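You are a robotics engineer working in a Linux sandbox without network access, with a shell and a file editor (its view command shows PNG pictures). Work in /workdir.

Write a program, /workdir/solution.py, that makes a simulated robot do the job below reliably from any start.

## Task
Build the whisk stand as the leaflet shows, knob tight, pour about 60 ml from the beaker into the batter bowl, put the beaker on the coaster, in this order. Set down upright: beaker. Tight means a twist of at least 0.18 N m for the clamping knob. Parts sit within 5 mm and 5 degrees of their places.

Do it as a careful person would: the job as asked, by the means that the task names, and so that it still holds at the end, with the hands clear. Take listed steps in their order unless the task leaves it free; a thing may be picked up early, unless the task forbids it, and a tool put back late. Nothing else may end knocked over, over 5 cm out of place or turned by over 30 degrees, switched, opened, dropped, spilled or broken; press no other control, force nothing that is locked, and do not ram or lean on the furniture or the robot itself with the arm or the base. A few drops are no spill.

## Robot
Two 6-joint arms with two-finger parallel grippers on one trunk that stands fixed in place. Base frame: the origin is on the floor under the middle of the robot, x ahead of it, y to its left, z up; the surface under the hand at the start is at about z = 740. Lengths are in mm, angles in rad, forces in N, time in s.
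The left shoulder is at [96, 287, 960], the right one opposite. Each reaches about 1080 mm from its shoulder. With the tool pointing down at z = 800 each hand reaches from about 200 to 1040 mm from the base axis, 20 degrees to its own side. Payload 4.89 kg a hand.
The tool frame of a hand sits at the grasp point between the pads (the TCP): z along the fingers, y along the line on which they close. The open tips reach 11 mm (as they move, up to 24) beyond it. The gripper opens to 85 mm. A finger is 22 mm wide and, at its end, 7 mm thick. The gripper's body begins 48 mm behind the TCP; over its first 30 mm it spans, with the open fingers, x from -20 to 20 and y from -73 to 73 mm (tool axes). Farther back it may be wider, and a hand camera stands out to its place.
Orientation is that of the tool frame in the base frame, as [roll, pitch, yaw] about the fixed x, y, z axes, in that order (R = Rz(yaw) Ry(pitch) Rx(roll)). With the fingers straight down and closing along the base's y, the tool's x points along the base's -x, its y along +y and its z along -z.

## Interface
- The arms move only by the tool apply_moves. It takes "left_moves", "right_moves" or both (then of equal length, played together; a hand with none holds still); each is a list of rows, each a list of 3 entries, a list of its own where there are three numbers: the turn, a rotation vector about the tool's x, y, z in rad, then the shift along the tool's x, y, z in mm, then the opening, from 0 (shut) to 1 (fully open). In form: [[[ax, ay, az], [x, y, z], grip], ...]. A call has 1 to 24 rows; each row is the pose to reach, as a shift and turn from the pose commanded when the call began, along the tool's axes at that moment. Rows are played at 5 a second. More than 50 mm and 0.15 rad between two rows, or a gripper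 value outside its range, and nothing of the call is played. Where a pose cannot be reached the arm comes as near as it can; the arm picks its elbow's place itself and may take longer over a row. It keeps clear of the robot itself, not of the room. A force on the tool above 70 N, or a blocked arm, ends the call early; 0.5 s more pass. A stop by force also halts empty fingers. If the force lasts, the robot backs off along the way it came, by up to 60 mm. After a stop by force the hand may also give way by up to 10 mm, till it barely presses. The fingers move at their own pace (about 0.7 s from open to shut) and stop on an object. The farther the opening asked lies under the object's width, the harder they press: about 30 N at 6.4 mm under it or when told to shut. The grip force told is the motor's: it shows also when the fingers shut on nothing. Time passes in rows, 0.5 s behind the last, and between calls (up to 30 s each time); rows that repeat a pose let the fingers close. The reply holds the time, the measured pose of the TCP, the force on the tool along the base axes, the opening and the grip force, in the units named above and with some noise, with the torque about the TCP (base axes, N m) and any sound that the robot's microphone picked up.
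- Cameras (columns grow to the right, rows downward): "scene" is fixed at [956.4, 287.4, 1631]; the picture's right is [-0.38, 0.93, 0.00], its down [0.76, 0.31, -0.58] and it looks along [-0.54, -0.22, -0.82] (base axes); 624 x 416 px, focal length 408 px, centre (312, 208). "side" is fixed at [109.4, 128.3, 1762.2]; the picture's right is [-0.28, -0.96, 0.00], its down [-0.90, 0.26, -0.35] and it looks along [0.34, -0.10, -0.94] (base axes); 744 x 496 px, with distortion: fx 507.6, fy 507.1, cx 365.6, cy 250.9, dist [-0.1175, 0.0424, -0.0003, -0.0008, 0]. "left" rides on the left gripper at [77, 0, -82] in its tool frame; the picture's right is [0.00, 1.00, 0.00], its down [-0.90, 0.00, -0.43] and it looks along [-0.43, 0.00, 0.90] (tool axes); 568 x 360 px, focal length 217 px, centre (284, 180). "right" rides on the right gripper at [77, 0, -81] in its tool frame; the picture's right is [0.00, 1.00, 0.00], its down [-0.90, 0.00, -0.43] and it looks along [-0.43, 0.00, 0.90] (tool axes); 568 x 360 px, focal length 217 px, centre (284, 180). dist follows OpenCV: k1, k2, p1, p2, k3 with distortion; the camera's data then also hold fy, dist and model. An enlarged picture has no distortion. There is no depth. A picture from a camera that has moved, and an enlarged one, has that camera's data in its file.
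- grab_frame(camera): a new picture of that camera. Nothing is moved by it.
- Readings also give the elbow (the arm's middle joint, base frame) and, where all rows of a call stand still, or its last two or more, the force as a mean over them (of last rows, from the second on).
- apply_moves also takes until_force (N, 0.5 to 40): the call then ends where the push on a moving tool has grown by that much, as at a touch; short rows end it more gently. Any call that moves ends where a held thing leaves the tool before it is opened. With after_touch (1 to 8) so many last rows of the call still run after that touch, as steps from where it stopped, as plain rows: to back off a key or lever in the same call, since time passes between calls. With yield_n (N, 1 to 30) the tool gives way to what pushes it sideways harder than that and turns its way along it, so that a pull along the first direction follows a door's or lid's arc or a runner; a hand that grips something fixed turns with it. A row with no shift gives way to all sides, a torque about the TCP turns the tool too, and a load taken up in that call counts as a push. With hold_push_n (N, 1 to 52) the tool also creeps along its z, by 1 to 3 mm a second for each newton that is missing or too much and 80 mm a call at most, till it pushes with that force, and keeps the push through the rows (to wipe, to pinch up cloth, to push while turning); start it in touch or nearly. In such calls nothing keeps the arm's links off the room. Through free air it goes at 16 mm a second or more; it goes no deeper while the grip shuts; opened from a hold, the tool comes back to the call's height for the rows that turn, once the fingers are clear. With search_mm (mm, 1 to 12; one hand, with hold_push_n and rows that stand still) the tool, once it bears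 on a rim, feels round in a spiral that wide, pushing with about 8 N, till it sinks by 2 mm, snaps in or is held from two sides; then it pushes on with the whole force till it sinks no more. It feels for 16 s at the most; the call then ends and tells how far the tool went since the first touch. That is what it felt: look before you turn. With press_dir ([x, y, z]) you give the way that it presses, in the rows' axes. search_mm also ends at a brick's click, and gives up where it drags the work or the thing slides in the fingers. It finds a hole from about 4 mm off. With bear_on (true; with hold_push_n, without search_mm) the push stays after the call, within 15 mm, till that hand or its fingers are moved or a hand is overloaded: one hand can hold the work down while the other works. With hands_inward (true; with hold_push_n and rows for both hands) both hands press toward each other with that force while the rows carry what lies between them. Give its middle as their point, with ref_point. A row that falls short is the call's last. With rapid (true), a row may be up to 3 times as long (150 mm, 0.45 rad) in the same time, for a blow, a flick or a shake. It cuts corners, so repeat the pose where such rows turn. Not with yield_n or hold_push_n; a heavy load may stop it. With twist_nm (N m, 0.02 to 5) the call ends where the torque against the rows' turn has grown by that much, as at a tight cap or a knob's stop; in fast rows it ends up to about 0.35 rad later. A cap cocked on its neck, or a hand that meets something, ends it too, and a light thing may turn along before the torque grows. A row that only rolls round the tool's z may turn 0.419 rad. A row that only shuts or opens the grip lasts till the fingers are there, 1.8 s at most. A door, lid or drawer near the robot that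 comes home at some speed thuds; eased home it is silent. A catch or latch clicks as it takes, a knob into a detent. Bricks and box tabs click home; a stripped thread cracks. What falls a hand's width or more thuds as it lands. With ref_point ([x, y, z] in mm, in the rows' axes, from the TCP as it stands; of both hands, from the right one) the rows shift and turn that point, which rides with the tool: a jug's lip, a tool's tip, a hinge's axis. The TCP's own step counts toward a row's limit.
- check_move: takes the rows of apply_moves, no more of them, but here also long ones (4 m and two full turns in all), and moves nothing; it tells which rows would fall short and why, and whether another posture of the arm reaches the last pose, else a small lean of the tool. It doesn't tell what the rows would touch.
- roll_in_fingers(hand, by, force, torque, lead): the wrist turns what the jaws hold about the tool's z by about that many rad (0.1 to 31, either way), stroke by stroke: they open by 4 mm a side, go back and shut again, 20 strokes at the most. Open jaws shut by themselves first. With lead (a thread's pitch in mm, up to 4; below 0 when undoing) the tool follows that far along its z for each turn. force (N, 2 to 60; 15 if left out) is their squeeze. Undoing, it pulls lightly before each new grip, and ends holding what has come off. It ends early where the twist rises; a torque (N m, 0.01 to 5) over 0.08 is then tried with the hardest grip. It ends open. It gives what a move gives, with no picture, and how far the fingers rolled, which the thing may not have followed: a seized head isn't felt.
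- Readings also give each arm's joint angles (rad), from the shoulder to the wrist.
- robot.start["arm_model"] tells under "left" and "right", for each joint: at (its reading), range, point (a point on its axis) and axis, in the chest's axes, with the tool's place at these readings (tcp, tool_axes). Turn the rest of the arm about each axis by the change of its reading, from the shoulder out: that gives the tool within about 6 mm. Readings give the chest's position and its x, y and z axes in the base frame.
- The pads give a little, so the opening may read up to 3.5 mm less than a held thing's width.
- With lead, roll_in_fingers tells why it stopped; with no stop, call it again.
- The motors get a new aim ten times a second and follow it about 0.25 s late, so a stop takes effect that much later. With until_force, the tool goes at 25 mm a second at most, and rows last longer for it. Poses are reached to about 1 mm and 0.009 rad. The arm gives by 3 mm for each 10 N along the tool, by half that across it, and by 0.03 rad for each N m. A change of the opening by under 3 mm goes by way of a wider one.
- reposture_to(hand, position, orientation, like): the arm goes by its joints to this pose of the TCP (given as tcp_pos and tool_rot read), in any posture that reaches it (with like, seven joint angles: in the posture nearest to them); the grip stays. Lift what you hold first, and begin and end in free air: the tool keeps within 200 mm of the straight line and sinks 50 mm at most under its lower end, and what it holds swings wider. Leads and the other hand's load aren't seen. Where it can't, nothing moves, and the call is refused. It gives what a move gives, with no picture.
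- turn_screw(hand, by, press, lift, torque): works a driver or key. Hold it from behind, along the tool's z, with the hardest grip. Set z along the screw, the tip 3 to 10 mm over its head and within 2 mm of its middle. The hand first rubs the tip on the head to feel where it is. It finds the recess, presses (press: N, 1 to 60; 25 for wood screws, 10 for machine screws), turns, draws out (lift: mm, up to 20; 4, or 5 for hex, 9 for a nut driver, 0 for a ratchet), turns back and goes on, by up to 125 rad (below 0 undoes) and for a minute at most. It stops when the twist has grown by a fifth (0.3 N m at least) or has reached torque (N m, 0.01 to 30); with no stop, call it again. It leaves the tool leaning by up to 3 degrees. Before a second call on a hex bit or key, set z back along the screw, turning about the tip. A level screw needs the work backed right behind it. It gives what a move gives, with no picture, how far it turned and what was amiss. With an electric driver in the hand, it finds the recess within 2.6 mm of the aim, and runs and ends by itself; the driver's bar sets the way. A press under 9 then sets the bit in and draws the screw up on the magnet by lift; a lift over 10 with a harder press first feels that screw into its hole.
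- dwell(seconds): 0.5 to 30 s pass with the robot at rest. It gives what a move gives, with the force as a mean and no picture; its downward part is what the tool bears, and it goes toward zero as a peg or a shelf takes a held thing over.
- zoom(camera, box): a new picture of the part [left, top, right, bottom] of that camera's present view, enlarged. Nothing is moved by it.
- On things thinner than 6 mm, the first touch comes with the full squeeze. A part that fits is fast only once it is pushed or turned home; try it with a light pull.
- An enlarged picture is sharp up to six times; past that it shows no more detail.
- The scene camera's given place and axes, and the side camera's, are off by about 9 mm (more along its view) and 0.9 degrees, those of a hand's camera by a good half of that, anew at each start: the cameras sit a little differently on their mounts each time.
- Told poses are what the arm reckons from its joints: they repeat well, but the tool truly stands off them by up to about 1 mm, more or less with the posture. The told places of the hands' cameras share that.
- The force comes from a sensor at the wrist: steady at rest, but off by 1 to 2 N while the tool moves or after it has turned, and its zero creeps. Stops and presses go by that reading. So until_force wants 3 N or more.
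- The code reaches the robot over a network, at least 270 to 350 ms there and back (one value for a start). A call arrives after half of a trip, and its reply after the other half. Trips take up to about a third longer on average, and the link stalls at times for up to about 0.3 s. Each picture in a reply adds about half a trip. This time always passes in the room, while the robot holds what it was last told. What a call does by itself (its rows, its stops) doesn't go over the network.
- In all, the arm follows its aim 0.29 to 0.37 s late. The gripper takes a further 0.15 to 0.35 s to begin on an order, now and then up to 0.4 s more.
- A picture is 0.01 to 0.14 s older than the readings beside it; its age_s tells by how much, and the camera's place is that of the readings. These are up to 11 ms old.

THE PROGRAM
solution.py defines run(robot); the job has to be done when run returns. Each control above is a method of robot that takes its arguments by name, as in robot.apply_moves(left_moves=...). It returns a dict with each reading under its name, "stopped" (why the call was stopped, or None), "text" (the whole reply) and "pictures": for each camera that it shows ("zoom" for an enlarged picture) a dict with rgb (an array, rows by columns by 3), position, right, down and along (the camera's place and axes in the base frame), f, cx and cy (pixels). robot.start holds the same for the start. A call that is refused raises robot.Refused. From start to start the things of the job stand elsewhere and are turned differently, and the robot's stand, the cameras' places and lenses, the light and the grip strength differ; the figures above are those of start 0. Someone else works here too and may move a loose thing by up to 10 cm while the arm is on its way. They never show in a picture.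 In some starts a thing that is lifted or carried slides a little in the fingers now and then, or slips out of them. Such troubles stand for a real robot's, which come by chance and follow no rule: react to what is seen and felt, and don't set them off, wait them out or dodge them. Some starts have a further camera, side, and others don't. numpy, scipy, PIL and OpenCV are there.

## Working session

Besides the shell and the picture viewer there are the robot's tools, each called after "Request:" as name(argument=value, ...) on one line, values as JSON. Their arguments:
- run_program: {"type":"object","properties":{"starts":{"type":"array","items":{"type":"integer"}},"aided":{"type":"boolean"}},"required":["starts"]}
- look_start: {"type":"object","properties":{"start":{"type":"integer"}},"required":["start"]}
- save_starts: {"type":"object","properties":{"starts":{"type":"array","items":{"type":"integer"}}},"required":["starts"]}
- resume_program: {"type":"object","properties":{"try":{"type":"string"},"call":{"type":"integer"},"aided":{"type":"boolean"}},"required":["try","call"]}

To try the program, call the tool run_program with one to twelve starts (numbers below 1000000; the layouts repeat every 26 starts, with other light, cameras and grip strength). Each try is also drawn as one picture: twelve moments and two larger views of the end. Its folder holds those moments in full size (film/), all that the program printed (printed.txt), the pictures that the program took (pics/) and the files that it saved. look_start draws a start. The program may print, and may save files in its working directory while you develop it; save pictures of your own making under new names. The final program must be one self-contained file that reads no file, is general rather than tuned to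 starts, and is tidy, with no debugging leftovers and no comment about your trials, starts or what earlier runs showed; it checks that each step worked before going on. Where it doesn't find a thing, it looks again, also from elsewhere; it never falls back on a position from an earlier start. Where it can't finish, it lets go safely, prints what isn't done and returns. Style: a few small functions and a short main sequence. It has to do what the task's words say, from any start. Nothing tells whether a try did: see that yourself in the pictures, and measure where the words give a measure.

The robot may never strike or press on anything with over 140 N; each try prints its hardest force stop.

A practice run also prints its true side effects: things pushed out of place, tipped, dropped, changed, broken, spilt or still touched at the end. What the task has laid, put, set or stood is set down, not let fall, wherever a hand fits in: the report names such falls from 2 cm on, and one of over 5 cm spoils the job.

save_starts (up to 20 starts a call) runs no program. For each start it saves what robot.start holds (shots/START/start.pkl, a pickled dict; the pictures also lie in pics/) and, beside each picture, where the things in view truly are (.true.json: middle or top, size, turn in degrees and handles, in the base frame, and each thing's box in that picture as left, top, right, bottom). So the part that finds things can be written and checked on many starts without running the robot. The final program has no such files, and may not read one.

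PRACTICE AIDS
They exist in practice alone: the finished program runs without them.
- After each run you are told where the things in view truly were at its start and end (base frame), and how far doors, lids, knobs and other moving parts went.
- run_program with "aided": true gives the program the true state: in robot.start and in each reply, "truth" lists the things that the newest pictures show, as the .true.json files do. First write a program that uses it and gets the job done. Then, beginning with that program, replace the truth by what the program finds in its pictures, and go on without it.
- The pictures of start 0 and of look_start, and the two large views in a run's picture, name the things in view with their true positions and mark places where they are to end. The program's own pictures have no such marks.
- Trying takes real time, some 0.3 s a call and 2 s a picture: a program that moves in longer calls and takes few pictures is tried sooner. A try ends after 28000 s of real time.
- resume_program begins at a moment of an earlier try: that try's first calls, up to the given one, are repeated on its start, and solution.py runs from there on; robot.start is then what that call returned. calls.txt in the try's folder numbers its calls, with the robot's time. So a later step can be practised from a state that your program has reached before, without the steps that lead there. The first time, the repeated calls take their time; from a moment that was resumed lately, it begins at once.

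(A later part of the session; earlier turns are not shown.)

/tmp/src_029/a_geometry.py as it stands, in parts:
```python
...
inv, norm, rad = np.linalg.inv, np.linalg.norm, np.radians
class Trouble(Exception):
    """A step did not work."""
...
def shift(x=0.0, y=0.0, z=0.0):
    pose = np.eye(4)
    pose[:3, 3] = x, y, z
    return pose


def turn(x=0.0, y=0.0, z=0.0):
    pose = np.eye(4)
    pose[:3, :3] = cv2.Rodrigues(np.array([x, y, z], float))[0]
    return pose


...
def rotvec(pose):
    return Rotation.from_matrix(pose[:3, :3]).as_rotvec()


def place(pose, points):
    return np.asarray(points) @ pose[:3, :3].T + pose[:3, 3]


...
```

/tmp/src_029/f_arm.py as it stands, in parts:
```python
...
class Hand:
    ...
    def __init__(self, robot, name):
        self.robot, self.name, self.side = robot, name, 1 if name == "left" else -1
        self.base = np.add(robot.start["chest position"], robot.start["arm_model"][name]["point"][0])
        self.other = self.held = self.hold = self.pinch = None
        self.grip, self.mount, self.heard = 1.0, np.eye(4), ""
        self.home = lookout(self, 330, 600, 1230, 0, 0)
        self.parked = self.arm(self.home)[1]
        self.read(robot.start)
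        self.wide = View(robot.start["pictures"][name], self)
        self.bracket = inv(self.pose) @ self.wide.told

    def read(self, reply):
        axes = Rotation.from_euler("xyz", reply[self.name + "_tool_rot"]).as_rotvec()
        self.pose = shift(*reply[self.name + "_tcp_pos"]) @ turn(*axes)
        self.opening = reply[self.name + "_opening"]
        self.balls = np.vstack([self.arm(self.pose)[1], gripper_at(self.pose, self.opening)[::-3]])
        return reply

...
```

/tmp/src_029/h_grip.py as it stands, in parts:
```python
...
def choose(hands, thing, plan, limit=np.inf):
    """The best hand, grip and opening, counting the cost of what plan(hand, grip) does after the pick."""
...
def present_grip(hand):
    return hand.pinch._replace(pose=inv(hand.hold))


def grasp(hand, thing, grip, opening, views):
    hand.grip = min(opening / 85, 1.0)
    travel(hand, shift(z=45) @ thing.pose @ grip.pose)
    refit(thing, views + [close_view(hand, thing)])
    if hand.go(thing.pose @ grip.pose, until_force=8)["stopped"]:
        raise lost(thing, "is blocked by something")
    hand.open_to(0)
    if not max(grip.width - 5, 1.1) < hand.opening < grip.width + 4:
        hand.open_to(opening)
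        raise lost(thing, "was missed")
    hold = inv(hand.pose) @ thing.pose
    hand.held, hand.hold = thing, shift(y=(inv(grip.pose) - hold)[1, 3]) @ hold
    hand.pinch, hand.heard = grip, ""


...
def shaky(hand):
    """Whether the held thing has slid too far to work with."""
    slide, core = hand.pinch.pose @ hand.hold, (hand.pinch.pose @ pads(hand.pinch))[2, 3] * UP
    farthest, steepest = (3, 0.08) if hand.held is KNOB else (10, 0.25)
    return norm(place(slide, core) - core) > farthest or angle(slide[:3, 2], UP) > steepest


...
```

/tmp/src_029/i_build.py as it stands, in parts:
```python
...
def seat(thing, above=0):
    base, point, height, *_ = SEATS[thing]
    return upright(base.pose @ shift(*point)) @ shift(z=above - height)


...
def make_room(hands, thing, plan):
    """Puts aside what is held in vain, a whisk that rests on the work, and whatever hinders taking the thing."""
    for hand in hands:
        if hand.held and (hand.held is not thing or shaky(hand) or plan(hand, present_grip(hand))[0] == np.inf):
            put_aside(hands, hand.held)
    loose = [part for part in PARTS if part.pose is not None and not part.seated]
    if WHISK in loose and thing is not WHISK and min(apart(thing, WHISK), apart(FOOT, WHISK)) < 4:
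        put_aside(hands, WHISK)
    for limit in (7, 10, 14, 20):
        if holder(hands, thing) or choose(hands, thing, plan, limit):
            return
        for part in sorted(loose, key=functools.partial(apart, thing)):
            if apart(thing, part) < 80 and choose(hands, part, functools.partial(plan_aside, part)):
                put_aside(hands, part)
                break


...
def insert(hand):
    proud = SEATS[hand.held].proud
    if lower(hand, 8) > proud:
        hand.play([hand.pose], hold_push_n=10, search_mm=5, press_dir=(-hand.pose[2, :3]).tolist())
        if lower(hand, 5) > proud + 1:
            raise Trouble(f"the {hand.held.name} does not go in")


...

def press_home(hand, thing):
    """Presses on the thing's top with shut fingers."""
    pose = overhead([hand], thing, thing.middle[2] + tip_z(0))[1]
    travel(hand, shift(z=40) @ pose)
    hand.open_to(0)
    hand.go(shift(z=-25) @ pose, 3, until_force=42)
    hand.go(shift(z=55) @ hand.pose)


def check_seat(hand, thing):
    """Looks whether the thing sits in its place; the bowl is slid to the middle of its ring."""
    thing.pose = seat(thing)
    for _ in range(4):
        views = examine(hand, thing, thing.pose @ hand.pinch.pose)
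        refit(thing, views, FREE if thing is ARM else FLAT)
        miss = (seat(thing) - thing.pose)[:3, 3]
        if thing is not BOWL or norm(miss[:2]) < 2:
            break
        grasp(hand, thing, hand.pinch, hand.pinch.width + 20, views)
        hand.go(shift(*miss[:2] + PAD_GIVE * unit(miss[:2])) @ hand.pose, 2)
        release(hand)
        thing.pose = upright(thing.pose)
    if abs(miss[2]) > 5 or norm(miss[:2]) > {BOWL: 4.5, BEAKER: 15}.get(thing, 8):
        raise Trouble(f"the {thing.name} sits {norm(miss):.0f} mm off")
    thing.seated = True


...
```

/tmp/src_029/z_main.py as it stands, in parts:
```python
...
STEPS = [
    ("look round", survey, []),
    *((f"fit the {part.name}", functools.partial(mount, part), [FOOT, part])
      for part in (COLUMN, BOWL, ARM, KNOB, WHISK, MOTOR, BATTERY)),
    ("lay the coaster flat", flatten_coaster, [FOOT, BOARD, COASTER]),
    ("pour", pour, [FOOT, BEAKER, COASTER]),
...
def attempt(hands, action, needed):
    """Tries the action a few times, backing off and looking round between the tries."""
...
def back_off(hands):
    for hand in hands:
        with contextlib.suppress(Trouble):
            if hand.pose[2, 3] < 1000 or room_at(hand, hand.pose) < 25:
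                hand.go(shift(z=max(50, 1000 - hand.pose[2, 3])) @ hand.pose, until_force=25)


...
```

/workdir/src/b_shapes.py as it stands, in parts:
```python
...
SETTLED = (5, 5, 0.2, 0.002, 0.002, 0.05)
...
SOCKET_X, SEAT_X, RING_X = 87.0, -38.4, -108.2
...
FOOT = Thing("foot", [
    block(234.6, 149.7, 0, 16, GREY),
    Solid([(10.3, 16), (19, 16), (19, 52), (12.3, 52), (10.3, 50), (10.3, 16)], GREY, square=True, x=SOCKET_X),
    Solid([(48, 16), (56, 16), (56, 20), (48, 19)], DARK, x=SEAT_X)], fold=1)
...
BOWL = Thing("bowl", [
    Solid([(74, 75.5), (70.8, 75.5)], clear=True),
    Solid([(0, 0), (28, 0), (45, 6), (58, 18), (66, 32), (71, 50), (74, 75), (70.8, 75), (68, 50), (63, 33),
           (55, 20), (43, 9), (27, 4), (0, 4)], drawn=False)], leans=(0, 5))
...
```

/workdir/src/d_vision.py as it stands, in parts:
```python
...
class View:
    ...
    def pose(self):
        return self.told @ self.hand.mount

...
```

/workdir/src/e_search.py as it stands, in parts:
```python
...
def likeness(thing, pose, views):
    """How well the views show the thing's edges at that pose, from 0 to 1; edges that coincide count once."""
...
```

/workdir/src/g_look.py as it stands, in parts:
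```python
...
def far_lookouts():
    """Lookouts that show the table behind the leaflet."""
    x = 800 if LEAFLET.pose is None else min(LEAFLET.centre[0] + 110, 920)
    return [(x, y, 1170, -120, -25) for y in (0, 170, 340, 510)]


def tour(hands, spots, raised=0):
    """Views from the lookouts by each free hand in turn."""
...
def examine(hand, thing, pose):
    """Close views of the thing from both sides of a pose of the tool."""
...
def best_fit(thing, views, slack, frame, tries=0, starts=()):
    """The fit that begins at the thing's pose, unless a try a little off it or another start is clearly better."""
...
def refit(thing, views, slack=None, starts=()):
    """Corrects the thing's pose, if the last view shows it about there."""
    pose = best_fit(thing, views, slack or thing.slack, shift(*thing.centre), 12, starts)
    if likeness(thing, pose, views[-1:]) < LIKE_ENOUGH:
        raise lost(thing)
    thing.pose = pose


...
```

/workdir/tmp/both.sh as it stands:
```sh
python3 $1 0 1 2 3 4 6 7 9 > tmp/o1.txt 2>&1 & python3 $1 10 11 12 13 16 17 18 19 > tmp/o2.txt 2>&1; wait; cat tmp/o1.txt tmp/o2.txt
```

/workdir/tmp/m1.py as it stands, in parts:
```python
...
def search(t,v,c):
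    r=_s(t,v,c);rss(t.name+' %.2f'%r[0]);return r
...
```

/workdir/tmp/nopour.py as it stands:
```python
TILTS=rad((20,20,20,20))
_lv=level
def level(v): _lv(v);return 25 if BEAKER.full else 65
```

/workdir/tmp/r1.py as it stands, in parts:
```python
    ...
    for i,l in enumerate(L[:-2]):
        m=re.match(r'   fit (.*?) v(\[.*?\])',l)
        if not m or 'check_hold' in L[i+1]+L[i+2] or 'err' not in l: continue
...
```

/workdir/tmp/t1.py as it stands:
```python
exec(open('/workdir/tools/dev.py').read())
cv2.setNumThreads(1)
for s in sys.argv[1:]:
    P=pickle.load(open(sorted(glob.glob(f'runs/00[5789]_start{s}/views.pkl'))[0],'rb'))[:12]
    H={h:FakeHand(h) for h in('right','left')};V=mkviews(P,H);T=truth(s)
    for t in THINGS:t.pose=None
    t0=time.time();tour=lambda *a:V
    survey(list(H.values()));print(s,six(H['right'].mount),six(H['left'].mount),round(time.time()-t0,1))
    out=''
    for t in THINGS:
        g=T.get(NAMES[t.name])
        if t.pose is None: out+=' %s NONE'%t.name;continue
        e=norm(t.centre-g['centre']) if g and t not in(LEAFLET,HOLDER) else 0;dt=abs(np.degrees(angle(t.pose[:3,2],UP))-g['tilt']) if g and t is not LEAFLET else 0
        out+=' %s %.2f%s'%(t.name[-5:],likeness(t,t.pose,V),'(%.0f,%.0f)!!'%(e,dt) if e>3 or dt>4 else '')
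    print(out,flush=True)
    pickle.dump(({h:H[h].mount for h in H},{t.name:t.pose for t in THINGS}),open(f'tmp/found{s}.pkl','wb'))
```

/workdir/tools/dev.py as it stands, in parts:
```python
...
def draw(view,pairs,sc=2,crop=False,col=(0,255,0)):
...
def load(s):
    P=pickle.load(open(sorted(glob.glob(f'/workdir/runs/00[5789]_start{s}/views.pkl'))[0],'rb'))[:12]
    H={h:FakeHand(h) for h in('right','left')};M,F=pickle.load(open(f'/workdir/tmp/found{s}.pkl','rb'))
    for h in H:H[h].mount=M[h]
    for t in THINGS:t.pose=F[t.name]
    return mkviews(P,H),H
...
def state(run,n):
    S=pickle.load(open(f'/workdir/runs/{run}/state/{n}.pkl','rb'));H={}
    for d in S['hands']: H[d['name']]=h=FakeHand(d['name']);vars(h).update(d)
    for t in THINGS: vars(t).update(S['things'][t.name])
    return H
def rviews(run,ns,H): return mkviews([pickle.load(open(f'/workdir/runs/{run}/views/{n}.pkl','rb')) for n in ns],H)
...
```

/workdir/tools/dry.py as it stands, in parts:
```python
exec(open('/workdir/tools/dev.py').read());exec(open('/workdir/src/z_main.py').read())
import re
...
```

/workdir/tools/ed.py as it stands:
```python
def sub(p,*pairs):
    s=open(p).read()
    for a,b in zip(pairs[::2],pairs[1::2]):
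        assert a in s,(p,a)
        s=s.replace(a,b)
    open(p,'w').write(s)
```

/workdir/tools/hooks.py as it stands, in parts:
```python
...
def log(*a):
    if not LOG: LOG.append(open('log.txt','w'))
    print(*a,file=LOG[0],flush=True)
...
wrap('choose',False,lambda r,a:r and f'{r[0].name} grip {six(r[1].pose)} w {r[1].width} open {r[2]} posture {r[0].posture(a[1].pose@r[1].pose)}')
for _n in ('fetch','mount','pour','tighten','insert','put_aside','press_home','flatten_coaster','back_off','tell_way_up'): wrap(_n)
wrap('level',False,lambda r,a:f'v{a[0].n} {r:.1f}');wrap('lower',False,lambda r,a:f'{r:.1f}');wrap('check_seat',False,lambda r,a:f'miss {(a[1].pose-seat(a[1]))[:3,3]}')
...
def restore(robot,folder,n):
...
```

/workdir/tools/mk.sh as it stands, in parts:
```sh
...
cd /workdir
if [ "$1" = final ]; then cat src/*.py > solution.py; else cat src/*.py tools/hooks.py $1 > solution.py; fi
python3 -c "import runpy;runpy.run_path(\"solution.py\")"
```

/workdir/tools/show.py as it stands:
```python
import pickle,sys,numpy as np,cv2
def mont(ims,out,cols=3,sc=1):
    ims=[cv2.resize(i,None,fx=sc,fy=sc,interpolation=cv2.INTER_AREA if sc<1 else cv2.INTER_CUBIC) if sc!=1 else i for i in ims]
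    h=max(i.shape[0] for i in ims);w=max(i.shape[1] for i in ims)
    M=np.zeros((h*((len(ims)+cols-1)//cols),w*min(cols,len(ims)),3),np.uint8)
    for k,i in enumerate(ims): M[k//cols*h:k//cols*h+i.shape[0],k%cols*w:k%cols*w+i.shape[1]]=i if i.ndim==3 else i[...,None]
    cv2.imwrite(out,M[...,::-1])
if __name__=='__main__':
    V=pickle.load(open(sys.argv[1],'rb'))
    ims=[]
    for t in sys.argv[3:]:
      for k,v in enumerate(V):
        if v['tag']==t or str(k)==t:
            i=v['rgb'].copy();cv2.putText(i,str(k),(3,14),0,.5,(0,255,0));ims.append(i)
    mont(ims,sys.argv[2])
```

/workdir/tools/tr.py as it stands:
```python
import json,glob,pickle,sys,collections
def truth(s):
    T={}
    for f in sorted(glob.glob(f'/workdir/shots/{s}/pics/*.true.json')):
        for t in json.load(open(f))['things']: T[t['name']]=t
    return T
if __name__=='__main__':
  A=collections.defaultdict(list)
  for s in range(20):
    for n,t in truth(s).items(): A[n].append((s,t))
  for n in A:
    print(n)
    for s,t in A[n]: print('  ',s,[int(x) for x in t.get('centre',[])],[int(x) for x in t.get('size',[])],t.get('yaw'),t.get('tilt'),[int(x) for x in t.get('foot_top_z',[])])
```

View /workdir/tmp/a.png

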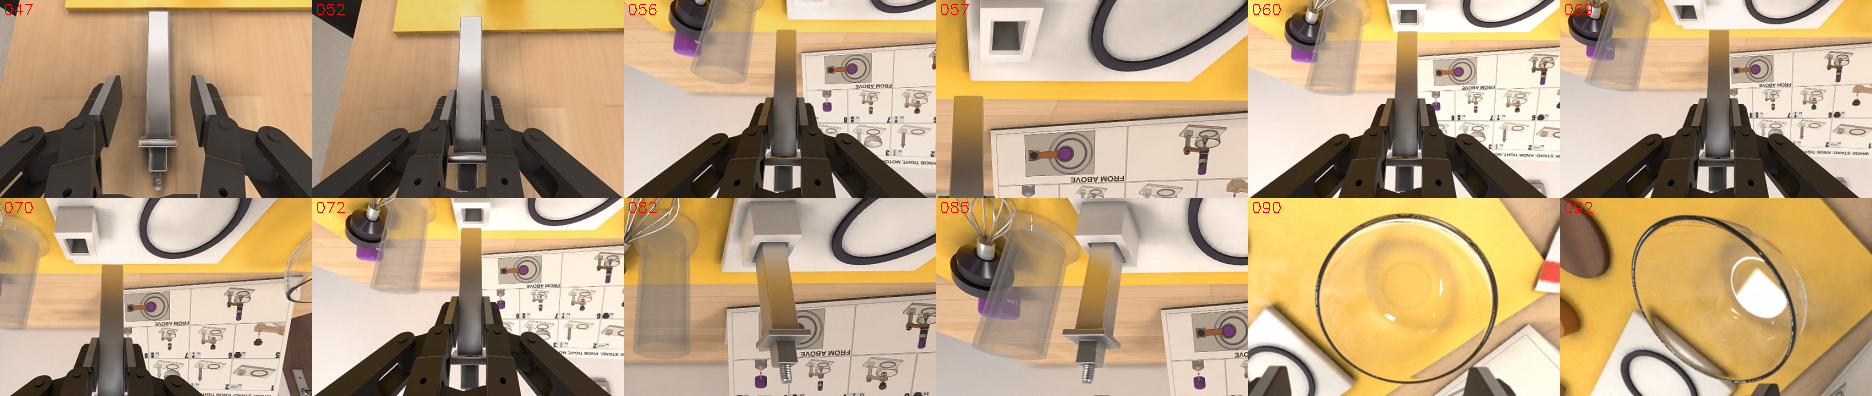

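```bash
cd /workdir && for f in runs/029_*/log.txt runs/027_*/log.txt; do if grep -q "choose \['column'\].*w 20 " $f; then echo == $f; awk '/choose \[.column/{c=$0} /fit column|fit foot/{print} /search_mm/{print} /lower/{print} />> insert/{print c; exit}' $f | sed 's/moved/mv/; s/at \[[^]]*\]//; s/p=\[[^]]*\]//' | cut -c1-330; fi; done
```

```text
== runs/029_start32/log.txt
   fit column v[31, 33] like 0.59 mv [ 0.85 -0.49  0.92 -1.54  2.28  0.04]  err [ 0.06 -0.71  0.51] tilt 86.0/87 yaw -13.0/77.0
   fit column v[31, 33, 35] like 0.69 mv [-0.18 -0.04 -0.54  0.19 -0.32 -0.1 ]  err [-0.11 -0.75 -0.03] tilt 86.3/87 yaw -13.1/77.0
   fit column v[39] like 0.59 mv [ 0.07 -0.1   0.15 -0.01  0.03  0.02]  err [-0.12 -0.17 -0.73] tilt 86.2/87 yaw -13.0/56.0
   fit column v[39] like 0.65 mv [-1.53  0.13  1.32 -0.31  2.07  0.25]  err [-0.02 -0.63 -2.56] tilt 88.2/87 yaw -13.4/56.0
   fit column v[42] like 0.55 mv [ 0.16 -0.67  0.07  0.04  0.04 -0.06]  err [-0.37 -0.82  0.52] tilt 0.3/1 yaw -91.5/89.0
   fit column v[42] like 0.68 mv [-0.32 -0.96  1.76 -0.44  1.98 -0.44]  err [-0.68 -2.24 -0.33] tilt 1.8/1 yaw -90.9/89.0
   fit foot v[43] like 0.55 mv [-0.14  1.01 -0.05  0.04 -0.    0.06]  err [-0.83  0.63 -0.11] tilt 0.0/0 yaw -91.6/-92.0
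   fit column v[45] like 0.62 mv [-0.14  0.31 -0.16 -0.   -0.01  0.01]  err [-1.13 -1.41 -0.16] tilt 0.0/1 yaw -91.7/88.0
   fit column v[45] like 0.63 mv [-0.2   0.4  -0.26 -0.01  0.03  0.06]  err [-1.04 -1.37 -0.05] tilt 0.1/1 yaw -91.7/88.0
>> lower ['right'] cpu 0.0 12.6
#48 156s apply r n=2 g=0 {'hold_push_n': 10, 'search_mm': 5, 'press_dir': [0.74, -0.0, 0.67]}  F=[0.1, -0.7, 0.6] M=[0.01, 0.01, 0.05] op=20.1 the right tool went since the first touch: [-0.7, -0.6, -12.3] | stopped in row 2 (right hand): it sank and bears again, or is held from two sides; the commanded pose is now the measured 
>> lower ['right'] cpu 0.0 -0.1
>> choose ['column'] cpu 0.1 right grip [  0.    15.61  93.61 100.84 100.84 -41.77] w 20 open 46 posture [ -0.85 484.84 -14.15   0.5    0.59  -0.79]
== runs/029_start39/log.txt
   fit column v[55, 57] like 0.73 mv [ 0.39 -0.29  0.17  0.24 -2.05 -0.06]  err [ 0.05 -0.06 -0.16] tilt 87.8/87 yaw 1.0/-179.0
   fit column v[55, 57, 59] like 0.66 mv [ 0.28 -0.01  0.57 -0.48 -0.25  0.32]  err [ 0.33 -0.07  0.42] tilt 87.3/87 yaw 1.3/-179.0
   fit column v[63] like 0.50 mv [-0.15 -0.19  0.12 -0.   -0.07 -0.01]  err [-0.13 -0.04 -0.01] tilt 87.1/87 yaw 1.3/-179.0
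   fit column v[63] like 0.62 mv [-7.92  0.17  5.9  -0.12 -2.92  0.13]  err [ 0.18 -1.92 -9.67] tilt 84.3/87 yaw 1.1/-179.0
   fit column v[66] like 0.60 mv [ 0.27 -0.15  0.18 -0.04  0.06  0.04]  err [ 0.02  0.07 -0.57] tilt 0.3/0 yaw 74.6/-14.0
   fit column v[66] like 0.63 mv [-1.61 -0.31  1.3  -0.18  3.02  0.09]  err [ 0.67  1.93 -0.08] tilt 3.2/0 yaw 74.7/-14.0
   fit foot v[67] like 0.61 mv [-0.21 -0.87 -0.01 -0.01 -0.01 -0.07]  err [ 0.72  0.1  -0.43] tilt 0.0/0 yaw 74.9/75.0
   fit column v[69] like 0.51 mv [-0.05 -0.1   0.06 -0.01 -0.01  0.  ]  err [-0.15  0.56  0.47] tilt 0.3/1 yaw 75.2/-14.0
   fit column v[69] like 0.57 mv [-2.27 -0.25  1.81 -0.11  2.74  0.07]  err [0.66 3.09 0.76] tilt 2.8/1 yaw 75.3/-14.0
>> lower ['right'] cpu 0.0 0.6
>> choose ['column'] cpu 0.1 right grip [  0.    15.61  93.61 100.84 100.84 -41.77] w 20 open 46 posture [ -0.72 467.67 -13.07   0.59   0.49  -0.7 ]
== runs/029_start40/log.txt
   fit column v[30, 32] like 0.46 mv [-0.79  0.85  0.95 -1.57  2.63 -0.83]  err [0.93 1.21 0.02] tilt 86.2/87 yaw -0.8/-91.0
   fit column v[30, 32, 34] like 0.64 mv [-0.53  0.06  0.02 -0.19  2.01 -0.03]  err [0.4  1.27 0.04] tilt 85.9/87 yaw -0.8/-91.0
   fit column v[38] like 0.64 mv [ 0.33 -0.1   0.08 -0.01  0.11  0.  ]  err [-0.35  1.65 -0.82] tilt 85.9/87 yaw -0.9/-104.0
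   fit column v[38] like 0.69 mv [-0.93  0.02  1.21  0.1   2.4  -0.11]  err [-0.27  1.41 -2.38] tilt 88.2/87 yaw -0.7/-104.0
   fit column v[41] like 0.73 mv [-0.2  -0.23 -0.1  -0.   -0.   -0.02]  err [ 0.15 -0.48 -1.96] tilt 0.1/2 yaw -90.3/0.0
   fit column v[41] like 0.81 mv [-1.8  -0.29  1.15 -0.06  1.93 -0.05]  err [ 2.05 -0.55 -1.69] tilt 2.1/2 yaw -90.3/0.0
   fit foot v[42] like 0.66 mv [ 0.04 -1.05 -0.6  -0.02  0.18  0.04]  err [ 0.07 -0.92 -1.24] tilt 0.2/0 yaw -90.0/-90.0
   fit column v[44] like 0.71 mv [ 0.16  0.12  0.29 -0.03 -0.    0.03]  err [ 0.25 -0.45 -1.09] tilt 0.1/2 yaw -89.8/1.0
   fit column v[44] like 0.80 mv [-1.97  0.14  1.88 -0.06  2.85  0.06]  err [ 2.73 -0.42 -0.65] tilt 3.0/2 yaw -89.8/1.0
>> lower ['right'] cpu 0.0 -1.4
>> choose ['column'] cpu 0.2 right grip [  0.    15.61  93.61 100.84 100.84 -41.77] w 20 open 46 posture [ -0.67 325.19 -14.24   0.49   0.59  -0.72]
== runs/029_start45/log.txt
   fit column v[31, 33] like 0.60 mv [-0.25  0.41  0.78  1.49 -1.23  0.04]  err [-1.01  0.58  0.84] tilt 86.5/87 yaw 95.1/-85.0
   fit column v[31, 33, 35] like 0.71 mv [ 0.33  0.05 -0.99  0.29 -0.39 -0.03]  err [-0.67  0.63 -0.15] tilt 86.1/87 yaw 95.0/-85.0
   fit column v[39] like 0.66 mv [-0.01  0.26  0.24 -0.02 -0.01  0.05]  err [-1.2   0.05 -0.67] tilt 86.1/87 yaw 95.0/-85.0
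   fit column v[39] like 0.67 mv [-0.46  0.38  0.46 -0.05  0.76  0.1 ]  err [-0.91  0.19 -1.02] tilt 86.8/87 yaw 94.9/-85.0
   fit column v[42] like 0.64 mv [ 0.04 -0.38  0.09  0.    0.06 -0.04]  err [ 0.56  0.25 -1.16] tilt 0.1/1 yaw -92.8/177.0
   fit column v[42] like 0.66 mv [-0.84 -0.45  0.48 -0.02  1.77 -0.05]  err [ 0.46 -0.41 -0.59] tilt 1.8/1 yaw -92.8/177.0
   fit foot v[43] like 0.61 mv [ 0.97  1.27 -0.06  0.04 -0.01 -0.14]  err [0.98 1.39 0.  ] tilt 0.0/0 yaw -92.8/-93.0
   fit column v[45] like 0.68 mv [ 0.09 -0.09  0.21  0.02  0.06 -0.04]  err [ 0.16 -0.27 -1.64] tilt 0.1/1 yaw -92.8/177.0
   fit column v[45] like 0.70 mv [-0.72 -0.06  0.54  0.06  1.58 -0.01]  err [ 0.16 -0.87 -1.11] tilt 1.7/1 yaw -92.8/177.0
>> lower ['right'] cpu 0.0 34.4
#48 156s apply r n=2 g=0 {'hold_push_n': 10, 'search_mm': 5, 'press_dir': [0.87, -0.0, 0.5]}  F=[-0.4, 0.3, 0.9] M=[0.03, -0.02, 0.02] op=19.9 the right tool went since the first touch: [-0.4, -1.3, -36.1] | stopped in row 2 (right hand): it sank and bears again, or is held from two sides; the commanded pose is now the measured 
>> lower ['right'] cpu 0.0 -1.4
>> choose ['column'] cpu 0.1 right grip [  0.    19.12  89.04  90.73  90.73 -52.38] w 20 open 46 posture [  0.08 801.88  26.64   0.49  -0.03  -0.  ]
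== runs/029_start61/log.txt
   fit column v[48, 50] like 0.63 mv [-0.07  1.48  0.46  2.86 -1.23 -0.1 ]  err [-0.65  0.68  0.72] tilt 86.5/87 yaw 87.7/-92.0
   fit column v[48, 50, 52] like 0.57 mv [-0.13  0.01 -0.14  0.1   0.15  0.02]  err [-0.78  0.69  0.58] tilt 86.7/87 yaw 87.7/-92.0
   fit column v[56] like 0.51 mv [-0.2  -0.08 -0.05 -0.02 -0.08 -0.08]  err [-1.07  0.59  0.44] tilt 86.8/87 yaw 87.8/-92.0
   fit column v[56] like 0.63 mv [-0.96 -0.49  1.28 -0.15 -0.96 -0.16]  err [-2.04  1.11 -1.  ] tilt 87.6/87 yaw 87.9/-92.0
   fit column v[59] like 0.60 mv [-0.48  0.19  0.21  0.02  0.03  0.04]  err [ 0.34 -0.19 -1.79] tilt 0.4/0 yaw -88.3/-179.0
   fit column v[59] like 0.71 mv [-1.58  0.32  1.03  0.07 -1.66  0.05]  err [ 0.24 -1.3  -3.07] tilt 1.3/0 yaw -88.3/-179.0
   fit foot v[60] like 0.49 mv [-0.06  2.78 -0.    0.   -0.   -0.42]  err [0.34 1.87 0.24] tilt 0.0/0 yaw -88.8/-88.0
   fit column v[62] like 0.57 mv [-0.27 -0.01  0.18 -0.01 -0.05 -0.01]  err [ 0.18  0.43 -2.11] tilt 0.3/1 yaw -89.0/-180.0
   fit column v[62] like 0.68 mv [-0.74  0.09  1.21  0.06 -1.67  0.03]  err [ 0.09 -0.99 -2.85] tilt 2.0/1 yaw -88.9/-180.0
>> lower ['right'] cpu 0.0 34.1
#65 199s apply r n=2 g=0 {'hold_push_n': 10, 'search_mm': 5, 'press_dir': [-0.97, 0.01, 0.25]}  F=[0.2, -0.7, 1.7] M=[0.01, 0.06, -0.05] op=20.1 the right tool went since the first touch: [-0.1, -2.7, -35.9] | stopped in row 2 (right hand): it sank and bears again, or is held from two sides; the commanded pose is now the measure
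>> lower ['right'] cpu 0.0 -1.7
>> choose ['column'] cpu 0.1 right grip [  0.    19.87  60.32  80.18 -80.18  61.52] w 20 open 46 posture [  0.29 850.59  48.4    0.22   0.04   2.81]
```

```bash
cd /workdir && python3 - <<'E'
exec(open('tools/ed.py').read())
sub('src/f_arm.py','''self.grip, self.mount, self.heard = 1.0, np.eye(4), ""''','''self.grip, self.mount, self.heard, self.misses = 1.0, np.eye(4), "", 0''')
sub('src/h_grip.py','''hand.pinch, hand.heard = grip, ""''','''hand.pinch, hand.heard, hand.misses = grip, "", 0''')
sub('src/i_build.py','''            raise Trouble(f"the {hand.held.name} does not go in")''','''            hand.misses += 1
            raise Trouble(f"the {hand.held.name} does not go in")''',
'''    for hand in hands:
        if hand.held and (hand.held is not thing or shaky(hand) or plan(hand, present_grip(hand))[0] == np.inf):
''','''    for hand in (hand for hand in hands if hand.held):
        if hand.held is not thing or hand.misses > 1 or shaky(hand) or plan(hand, present_grip(hand))[0] == np.inf:
''')
E
awk 'length>120' src/*.py; cat > tmp/e3.py <<'E'
def trial(robot):
    hands=restore(robot,'029_start40',45);hands[0].misses=2
    back_off(hands)
    print(attempt(hands,*STEPS[1][1:]))
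    V=tour(hands,far_lookouts());print(len(V))
E
tools/mk.sh tmp/e3.py; grep '^#4[3-7] ' runs/029_start40/log.txt | cut -c1-200
```

```text
#43 141s apply r n=4 g=0  p=[496.3, 30.0, 918.9] F=[-11.7, 0.6, -2.6] M=[-0.13, -1.21, -0.08] op=19.9 
#45 145s apply r n=4 g=0 {'until_force': 8} p=[496.3, 28.9, 897.4] F=[0.3, -0.3, -1.3] M=[0.01, 0.09, 0.04] op=19.9 
#46 149s apply r n=18 g=0 {'until_force': 8} p=[496.0, 29.7, 856.1] F=[0.8, -0.4, -0.4] M=[0.12, -0.07, 0.08] op=19.9 stopped in row 17 (right hand): the force on the tool changed by as much as was as
#47 151s apply r n=2 g=40  p=[495.9, 29.7, 856.0] F=[-0.2, 0.0, -0.1] M=[0.01, 0.0, -0.02] op=40.3 
```

Request:
resume_program(try="029_start40", call=45, aided=true)

```text
start 40: the program ran to its end; ended at 259 s after 49 calls; force stops 0; side effects: none; picture: runs/033_start40/film.png
truly, at the start (base frame, mm): whisk stand foot middle [511.0, 117.0, 775.0], turned -90.0 degrees; steel column middle [408.0, -336.0, 753.0], turned -91.0 degrees; batter bowl middle [531.0, 375.0, 787.0], turned -90.0 degrees; holder arm middle [329.0, 75.0, 758.0], turned -115.0 degrees; geared whisk middle [534.0, -104.0, 771.0], turned -133.0 degrees; clamping knob middle [376.0, -110.0, 797.0], turned -5.0 degrees; blender motor middle [447.0, -176.0, 804.0], turned -59.0 degrees; battery pack middle [647.0, -201.0, 766.0], turned 167.0 degrees; beaker middle [357.0, 448.0, 792.0], turned 150.0 degrees; coaster middle [338.0, 248.0, 753.0], turned 132.0 degrees; whisk holder middle [546.0, -65.0, 813.0], turned -90.0 degrees; column rest middle [361.0, -90.0, 766.0], turned -90.0 degrees; yellow backdrop board middle [471.0, 120.0, 745.0], turned -90.0 degrees; tea towel middle [635.0, 597.0, 761.0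], its own corners [[753.0, 616.0, 741.0], [626.0, 670.0, 741.0], [568.0, 529.0, 741.0], [595.0, 486.0, 740.0]], 22% lying open; whisk stand leaflet middle [776.0, 250.0, 873.0], turned -82.0 degrees
truly, at the end (base frame, mm): whisk stand foot middle [511.0, 117.0, 774.0], turned -90.0 degrees; steel column middle [511.0, 30.0, 839.0], turned 90.0 degrees; batter bowl middle [531.0, 375.0, 786.0], turned -90.0 degrees; holder arm middle [329.0, 75.0, 758.0], turned -115.0 degrees; geared whisk middle [532.0, -106.0, 771.0], turned -133.0 degrees; clamping knob middle [376.0, -110.0, 797.0], turned -5.0 degrees; blender motor middle [447.0, -176.0, 804.0], turned -59.0 degrees; battery pack middle [647.0, -201.0, 766.0], turned 167.0 degrees; beaker middle [357.0, 448.0, 791.0], turned 150.0 degrees; coaster middle [338.0, 248.0, 752.0], turned 132.0 degrees; tea towel middle [635.0, 597.0, 761.0], its own corners [[753.0, 616.0, 741.0], [626.0, 670.0, 741.0], [568.0, 530.0, 741.0], [595.0, 486.0, 740.0]], 22% lying open; whisk stand leaflet middle [776.0, 250.0, 873.0], turned -82.0 degrees
True
8
```

```bash
cd /workdir && grep -v '^#' runs/033_start40/log.txt | cut -c1-200 | grep '>>\|!!'; cat > tmp/f2.py <<'E'
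exec(open('/workdir/tools/dev.py').read())
R='033_start40';N=sorted(int(os.path.basename(f)[:-4]) for f in glob.glob(f'runs/{R}/views/*.pkl'));H=state(R,N[-1]);V=rviews(R,N[:1]+N[-8:],H)
mont([draw(v,[],1) for v in V],'tmp/a.png',sc=.8)
E
python3 tmp/f2.py
```

```text
>> back_off [] cpu 0.0 
>> fetch ['column'] cpu 0.1 
>> put_aside ['column'] cpu 0.2 
>> choose ['column'] cpu 0.2 right grip [   0.      0.    146.76  127.28 -127.28   -0.  ] w 14 open 40 posture [ -0.14 706.01 168.76   0.    -0.     0.15]
>> choose ['column'] cpu 0.2 right grip [   0.      0.    146.76  127.28 -127.28   -0.  ] w 14 open 40 posture [ -0.14 706.01 168.76   0.    -0.     0.15]
>> check_hold ['right'] cpu 1.2 column hold [   0.85   -0.49  147.21  127.23 -127.     -0.6 ] err [ 1.19  0.11 -1.71] tilt 0.3/0 yaw -89.4/1.0
>> fetch ['column'] cpu 3.6 
>> check_hold ['right'] cpu 1.6 column hold [   1.71   -1.47  149.4  -179.96    0.05    1.22] err [ 1.16  1.15 -2.52] tilt 0.3/0 yaw -90.3/90.0
>> check_hold ['right'] cpu 0.9 column hold [   1.13   -1.8   149.2  -179.96    0.07    1.16] err [ 1.98  1.44 -2.21] tilt 0.3/0 yaw -89.7/90.0
>> lower ['right'] cpu 0.0 -1.7
>> insert ['right'] cpu 0.0 
>> check_seat ['right', 'column'] cpu 0.7 miss [-0.09  0.17 -0.97]
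>> mount ['column'] cpu 8.2 
```

View /workdir/tmp/a.png

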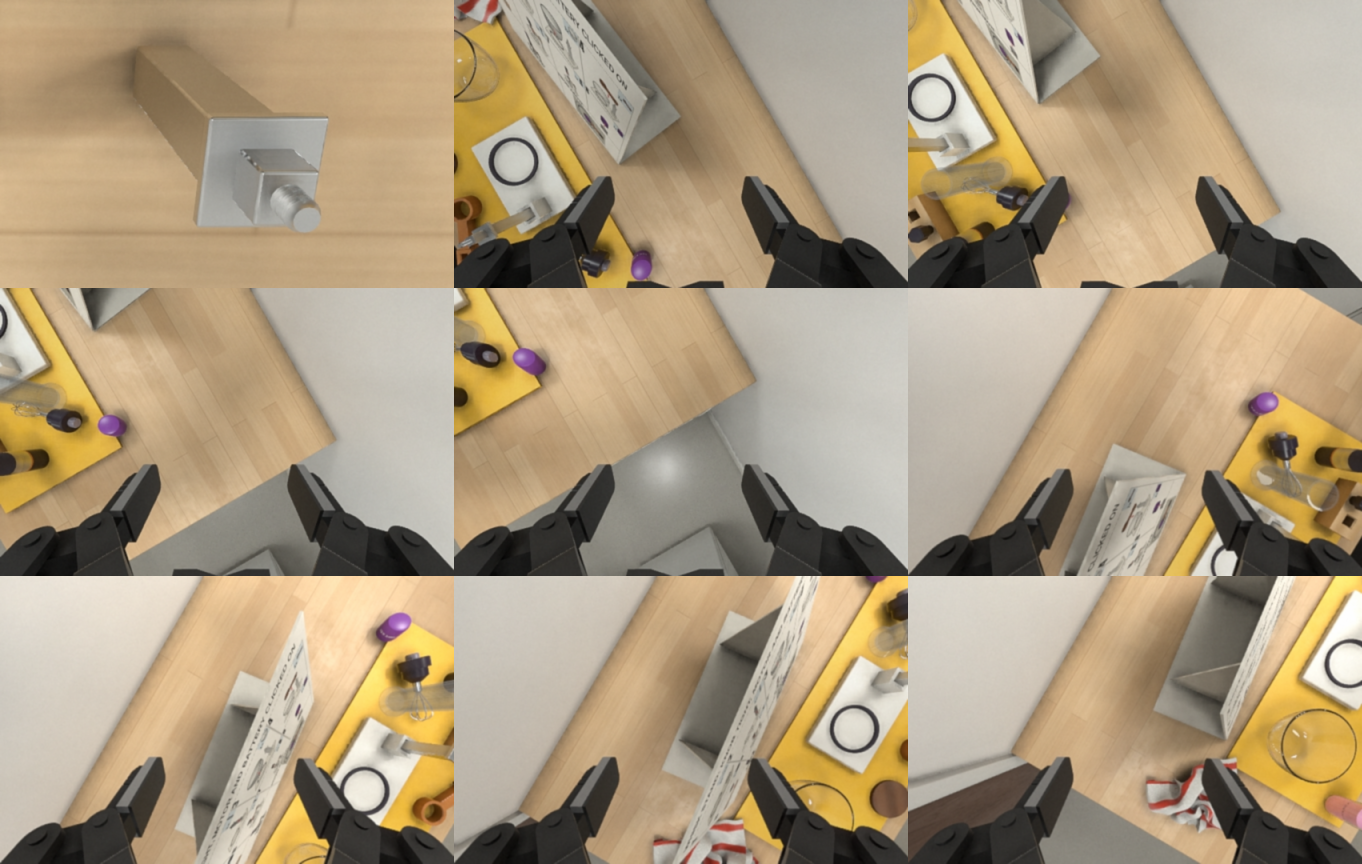

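```bash
cd /workdir
cat > tmp/b1.py <<'E'
exec(open('/workdir/tools/dev.py').read())
import re
for R in sorted(glob.glob('runs/02[579]_*')):
    R=R[5:];L=open(f'runs/{R}/log.txt').read().splitlines()
    k=[i for i,l in enumerate(L) if "check_seat" in l and 'bowl' in l and '>>' in l]
    if not k: continue
    l=[l for l in L[:k[-1]] if 'fit bowl' in l][-1];ns=eval(re.search(r'v(\[.*?\])',l)[1])
    N=max(int(os.path.basename(f)[:-4]) for f in glob.glob(f'runs/{R}/state/*.pkl'))
    def off(n):
        T=pickle.load(open(f'runs/{R}/state/{n}.pkl','rb'))['truth'];f=T['whisk stand foot'];b=T['batter bowl']
        return (place(turn(z=-rotvec(FOOT.pose)[2]),np.subtract(b['centre'],f['centre']))-[SEAT_X,0,0])[:2]
    H=state(R,ns[-1]);V=rviews(R,ns,H)
    est=lambda:(place(inv(FOOT.pose),BOWL.pose[:3,3])-[SEAT_X,0,0])[:2]
    e0=est();p=FOOT.pose
    FOOT.pose=best_fit(FOOT,V,SETTLED,shift(*FOOT.centre),12);e1=est()
    print(R,'est',e0,'with foot',e1,'%.2f'%likeness(FOOT,FOOT.pose,V),'true',off(ns[-1]),'end',off(N))
E
python3 tmp/b1.py
```

```text
025_start13 est [0.49 0.42] with foot [0.28 0.04] 0.44 true [ 2.  -0.5] end [ 2.  -0.5]
025_start16 est [-0.08 -0.73] with foot [-0.64 -1.59] 0.39 true [ 0.41 -1.3 ] end [ 3.41 -1.27]
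025_start17 est [ 0.4  -0.56] with foot [ 2.15 -0.74] 0.43 true [ 1.39 -0.3 ] end [ 1.39 -0.3 ]
025_start19 est [0.26 1.2 ] with foot [-1.09  0.3 ] 0.47 true [1.35 0.49] end [1.35 0.49]
025_start2 est [ 1.19 -0.21] with foot [ 1.12 -1.13] 0.44 true [ 2.39 -0.48] end [ 1.39 -0.46]
025_start3 est [-0.48  1.14] with foot [1.23 0.35] 0.47 true [0.34 1.08] end [0.34 1.08]
025_start6 est [0.04 1.68] with foot [-0.11  0.18] 0.42 true [1.35 0.55] end [1.35 0.55]
025_start9 est [ 0.53 -0.14] with foot [ 1.2  -1.11] 0.40 true [ 1.39 -0.29] end [ 1.39 -0.29]
027_start10 est [-0.38 -1.03] with foot [-1.1  -1.81] 0.40 true [ 0.48 -2.49] end [ 0.48 -2.49]
027_start11 est [0.34 1.1 ] with foot [1.76 2.19] 0.44 true [1.41 2.1 ] end [1.4 1.1]
027_start12 est [ 0.52 -0.76] with foot [-0.24 -1.19] 0.48 true [ 1.43 -1.75] end [1.29 5.25]
027_start15 est [-1.36  0.86] with foot [-0.52  0.37] 0.45 true [0.39 0.69] end [-0.61  0.73]
027_start18 est [ 0.07 -0.45] with foot [-0.05 -1.42] 0.49 true [ 0.41 -0.74] end [ 2.41 -0.7 ]
027_start4 est [ 0.33 -1.03] with foot [ 0.95 -2.45] 0.49 true [ 1.08 -0.98] end [ 1.08 -0.98]
027_start7 est [-0.24 -1.45] with foot [ 0.19 -2.62] 0.44 true [ 0.43 -1.79] end [ 2.43 -1.74]
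027_start8 est [ 0.07 -0.07] with foot [-1.27 -1.38] 0.54 true [ 0.4  -1.14] end [ 1.4  -0.13]
029_start21 est [-0.97  0.11] with foot [-1.4   0.11] 0.46 true [0.4  0.07] end [1.4  0.07]
029_start27 est [-0.06  0.54] with foot [-0.13 -0.8 ] 0.44 true [ 1.35 -0.05] end [ 1.35 -0.05]
029_start28 est [-0.33  0.81] with foot [-0.02  0.96] 0.39 true [1.39 0.12] end [1.39 0.12]
029_start32 est [0.27 1.66] with foot [0.19 0.38] 0.39 true [1.35 0.58] end [1.35 0.58]
029_start39 est [ 0.34 -0.07] with foot [-0.14 -1.19] 0.43 true [ 1.32 -1.49] end [ 1.04 -0.53]
029_start40 est [0.09 0.11] with foot [0.51 3.46] 0.42 true [2.42 2.33] end [2.42 2.33]
029_start45 est [0.16 1.81] with foot [-1.27  1.7 ] 0.44 true [0.26 2.3 ] end [0.3 1.3]
029_start61 est [-1.22 -0.19] with foot [ 1.18 -0.52] 0.43 true [ 1.39 -0.07] end [ 0.39 -0.04]
```

```bash
cd /workdir && for f in runs/02[5789]_*/printed.txt runs/030_*/printed.txt; do echo "$(dirname $f | cut -c6-): $(grep Trouble $f | uniq | sed 's/Trouble: the //' | tr '\n' ' ')"; done; (bash tmp/both.sh tmp/t1.py > tmp/t1.out 2>&1 &)
```

```text
025_start13: knob slipped out. knob is not where it was. 
025_start16: holder arm sits 6 mm off. battery slipped out. beaker slid in the fingers. beaker is not where it was. beaker slid in the fingers. 
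025_start17: battery is not where it was. 
025_start19: knob slipped out. knob cannot be taken. 
025_start2: 
025_start3: holder arm slipped out. 
025_start6: knob slid in the fingers. 
025_start9: bowl slipped out. whisk sits 5 mm off. left arm finds no clear way. battery is not where it was. beaker slid in the fingers. beaker is not where it was. beaker slid in the fingers. beaker is not where it was. 
027_start10: 
027_start11: holder arm was missed. 
027_start12: battery slipped out. 
027_start15: 
027_start18: motor slipped out. 
027_start4: bowl slipped out. knob is not where it was. battery slipped out. beaker slid in the fingers. Trouble: too little has come out. 
027_start7: 
027_start8: 
028_start20: 
028_start21: bowl slipped out. holder arm is not where it was. knob is not to be seen. 
028_start22: 
028_start23: battery is not where it was. 
028_start24: holder arm is blocked by something. 
028_start25: bowl is not where it was. bowl slid in the fingers. 
028_start35: whisk slipped out. 
028_start39: column slid in the fingers. column does not go in. whisk slipped out. 
029_start21: battery slipped out. 
029_start27: whisk slipped out. 
029_start28: column slipped out. battery slipped out. 
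029_start32: 
029_start39: knob slid in the fingers. whisk slipped out. beaker slid in the fingers. 
029_start40: battery slipped out. 
029_start45: bowl is not where it was. 
029_start61: 
030_start104: 
030_start106: 
030_start108: 
030_start110: 
030_start112: 
030_start114: knob was missed. 
030_start116: whisk slipped out. whisk is not to be seen. 
030_start118: column does not go in. motor slipped out. 
030_start120: whisk slid in the fingers. 
030_start125: 
```

```bash
cd /workdir && sleep 5; python3 - <<'E'
exec(open('tools/ed.py').read())
sub('src/i_build.py','''def check_seat(hand, thing):
    """Looks whether the thing sits in its place; the bowl is slid to the middle of its ring."""
''','''def check_seat(hand, thing, play=2):
    """Looks whether the thing sits in its place; a bowl that is off by more than the play is slid there."""
''','norm(miss[:2]) < 2:','norm(miss[:2]) < play:','''        press_home(hand, thing)
    check_seat(hand, thing)
''','''        press_home(hand, thing)
    check_seat(hand, thing)


def check_bowl(hands):
    """Makes sure that the rest of the building has left the bowl in its ring."""
    BOWL.pose = seat(BOWL)
    choice = choose(hands, BOWL, lambda *_: [0])
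    if choice:
        hand, hand.pinch, _ = choice
        refit(FOOT, examine(hand, FOOT, BOWL.pose @ hand.pinch.pose), SETTLED)
        check_seat(hand, BOWL, 3.5)
''')
sub('src/z_main.py','''    ("lay the coaster flat"''','''    ("check the bowl", check_bowl, [FOOT]),
    ("lay the coaster flat"''')
sub('tools/hooks.py',"'tell_way_up')","'tell_way_up','check_bowl')")
E
tools/mk.sh tmp/nopour.py; sleep 560; cat tmp/t1.out
```

```text
0 [ 5.25 -1.47 -7.45 -0.05 -0.38  0.12] [ 0.39  0.08  4.5  -0.37 -0.32 -0.3 ] 65.0
 board 0.68 foot 0.66 aflet 0.83 aster 0.81  rest 0.70 bowl 0.82 eaker 0.61(3,1)!! ttery 0.68 r arm 0.67 motor 0.75 whisk 0.51 knob 0.65 olumn 0.59 older 0.38
1 [ 3.04  1.34  4.55 -0.28  0.05  0.07] [-1.31  0.35 -1.7   0.01  0.11 -0.38] 65.5
 board 0.69 foot 0.71 aflet 0.83 aster 0.84  rest 0.65 bowl 0.78 eaker 0.54 ttery 0.67 r arm 0.59 motor 0.73 whisk 0.49 knob 0.60 olumn 0.55 older 0.32
2 [ 2.39  3.69 -4.33 -0.21 -0.24 -0.19] [-1.32 -3.95  8.24  0.38  0.51  0.58] 58.2
 board 0.72 foot 0.71 aflet 0.79 aster 0.81  rest 0.67 bowl 0.79 eaker 0.58 ttery 0.70 r arm 0.63 motor 0.77 whisk 0.54 knob 0.56 olumn 0.59 older 0.36
3 [ 0.85  5.26 -3.07  0.23 -0.25  0.11] [ 2.33 -2.96  3.1   0.2  -0.12  0.25] 80.4
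 board 0.71 foot 0.70 aflet 0.78 aster 0.79  rest 0.65 bowl 0.74 eaker 0.51 ttery 0.67 r arm 0.61 motor 0.59 whisk 0.48 knob 0.64 olumn 0.48 older 0.32
4 [-6.08  1.33 -6.48  0.15  0.42 -0.49] [ 0.59  0.38 12.52  0.23 -0.51  0.09] 59.2
 board 0.68 foot 0.70 aflet 0.82 aster 0.83  rest 0.71 bowl 0.75 eaker 0.57 ttery 0.65 r arm 0.65 motor 0.73 whisk 0.57 knob 0.65 olumn 0.57 older 0.36
6 [ -0.2   -2.31 -10.45   0.12  -0.36   0.15] [ 2.53 -1.77 -7.52  0.13  0.14 -0.32] 62.1
 board 0.76 foot 0.71 aflet 0.81 aster 0.82  rest 0.70 bowl 0.78 eaker 0.57 ttery 0.69 r arm 0.65 motor 0.74 whisk 0.63 knob 0.64 olumn 0.64 older 0.37
7 [-4.75  4.52 -3.53 -0.18  0.15 -0.2 ] [ 2.52 -5.93 -1.21 -0.56 -0.12  0.17] 66.1
 board 0.73 foot 0.69 aflet 0.80 aster 0.76  rest 0.62 bowl 0.73 eaker 0.53 ttery 0.57 r arm 0.58 motor 0.63 whisk 0.46(4,3)!! knob 0.63 olumn 0.50 older 0.29
9 [ 0.86  2.16 -1.89 -0.28 -0.39  0.  ] [-1.26 -2.09 -5.11 -0.03 -0.2  -0.38] 66.7
 board 0.77 foot 0.71 aflet 0.83 aster 0.78  rest 0.70 bowl 0.73 eaker 0.57 ttery 0.64 r arm 0.62 motor 0.71 whisk 0.51 knob 0.64 olumn 0.58 older 0.35
10 [-3.56 -0.79 -2.98 -0.43 -0.3   0.04] [-6.64  2.17  9.03 -0.15 -0.1  -0.03] 90.4
 board 0.69 foot 0.64 aflet 0.74 aster 0.75  rest 0.68 bowl 0.74 eaker 0.56 ttery 0.63 r arm 0.63 motor 0.69 whisk 0.52 knob 0.61 olumn 0.58 older 0.36
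11 [ 1.93 -0.64 -0.21  0.26  0.11  0.35] [ 1.47  5.26 -0.75 -0.13 -0.66  0.15] 62.4
 board 0.73 foot 0.71 aflet 0.80 aster 0.81  rest 0.71 bowl 0.76 eaker 0.53 ttery 0.69 r arm 0.64 motor 0.70 whisk 0.48 knob 0.62 olumn 0.56 older 0.34
12 [ 0.23 -0.92 -0.2   0.14  0.22  0.07] [-5.15  3.61  8.65  0.13  0.14 -0.2 ] 55.0
 board 0.72 foot 0.70 aflet 0.89 aster 0.83  rest 0.72 bowl 0.83 eaker 0.59 ttery 0.72 r arm 0.66 motor 0.76 whisk 0.56(3,0)!! knob 0.67 olumn 0.62 older 0.35
13 [ -1.87 -11.1    3.62   0.51  -0.19   0.59] [ 0.8  -0.04  8.53 -0.38  0.65 -0.21] 73.4
 board 0.70 foot 0.70 aflet 0.83 aster 0.85  rest 0.70 bowl 0.80 eaker 0.59 ttery 0.70 r arm 0.47(7,1)!! motor 0.76 whisk 0.60 knob 0.64 olumn 0.63 older 0.41
16 [-0.59 -0.01  6.64 -1.06  0.09  0.22] [-4.91 -0.44  8.87 -0.17  0.28 -0.09] 72.2
 board 0.75 foot 0.69 aflet 0.85 aster 0.81  rest 0.68 bowl 0.71 eaker 0.53 ttery 0.67 r arm 0.62 motor 0.68 whisk 0.57 knob 0.61 olumn 0.50 older 0.33
17 [-4.72 -5.23 -0.52  0.08  0.11  0.19] [ 3.79 -0.58 -5.55 -0.21 -0.75 -0.07] 66.2
 board 0.69 foot 0.69 aflet 0.77 aster 0.75  rest 0.69 bowl 0.68 eaker 0.50 ttery 0.59 r arm 0.58 motor 0.70 whisk 0.47 knob 0.59 olumn 0.54 older 0.30
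18 [ -2.83   4.38 -14.31  -0.2   -0.03  -0.15] [ 1.82 -2.31  4.24  0.13  0.16 -0.15] 55.8
 board 0.75 foot 0.71 aflet 0.81 aster 0.84  rest 0.73 bowl 0.81 eaker 0.57 ttery 0.65 r arm 0.68 motor 0.80 whisk 0.54 knob 0.68 olumn 0.58 older 0.34
19 [ 0.07  2.3   4.29  0.37 -0.07 -0.18] [-3.22 -3.98  0.71 -0.77  0.22 -0.13] 60.2
 board 0.78 foot 0.72 aflet 0.88 aster 0.82  rest 0.69 bowl 0.81 eaker 0.56 ttery 0.64 r arm 0.63 motor 0.72 whisk 0.50 knob 0.65 olumn 0.58 older 0.33
```

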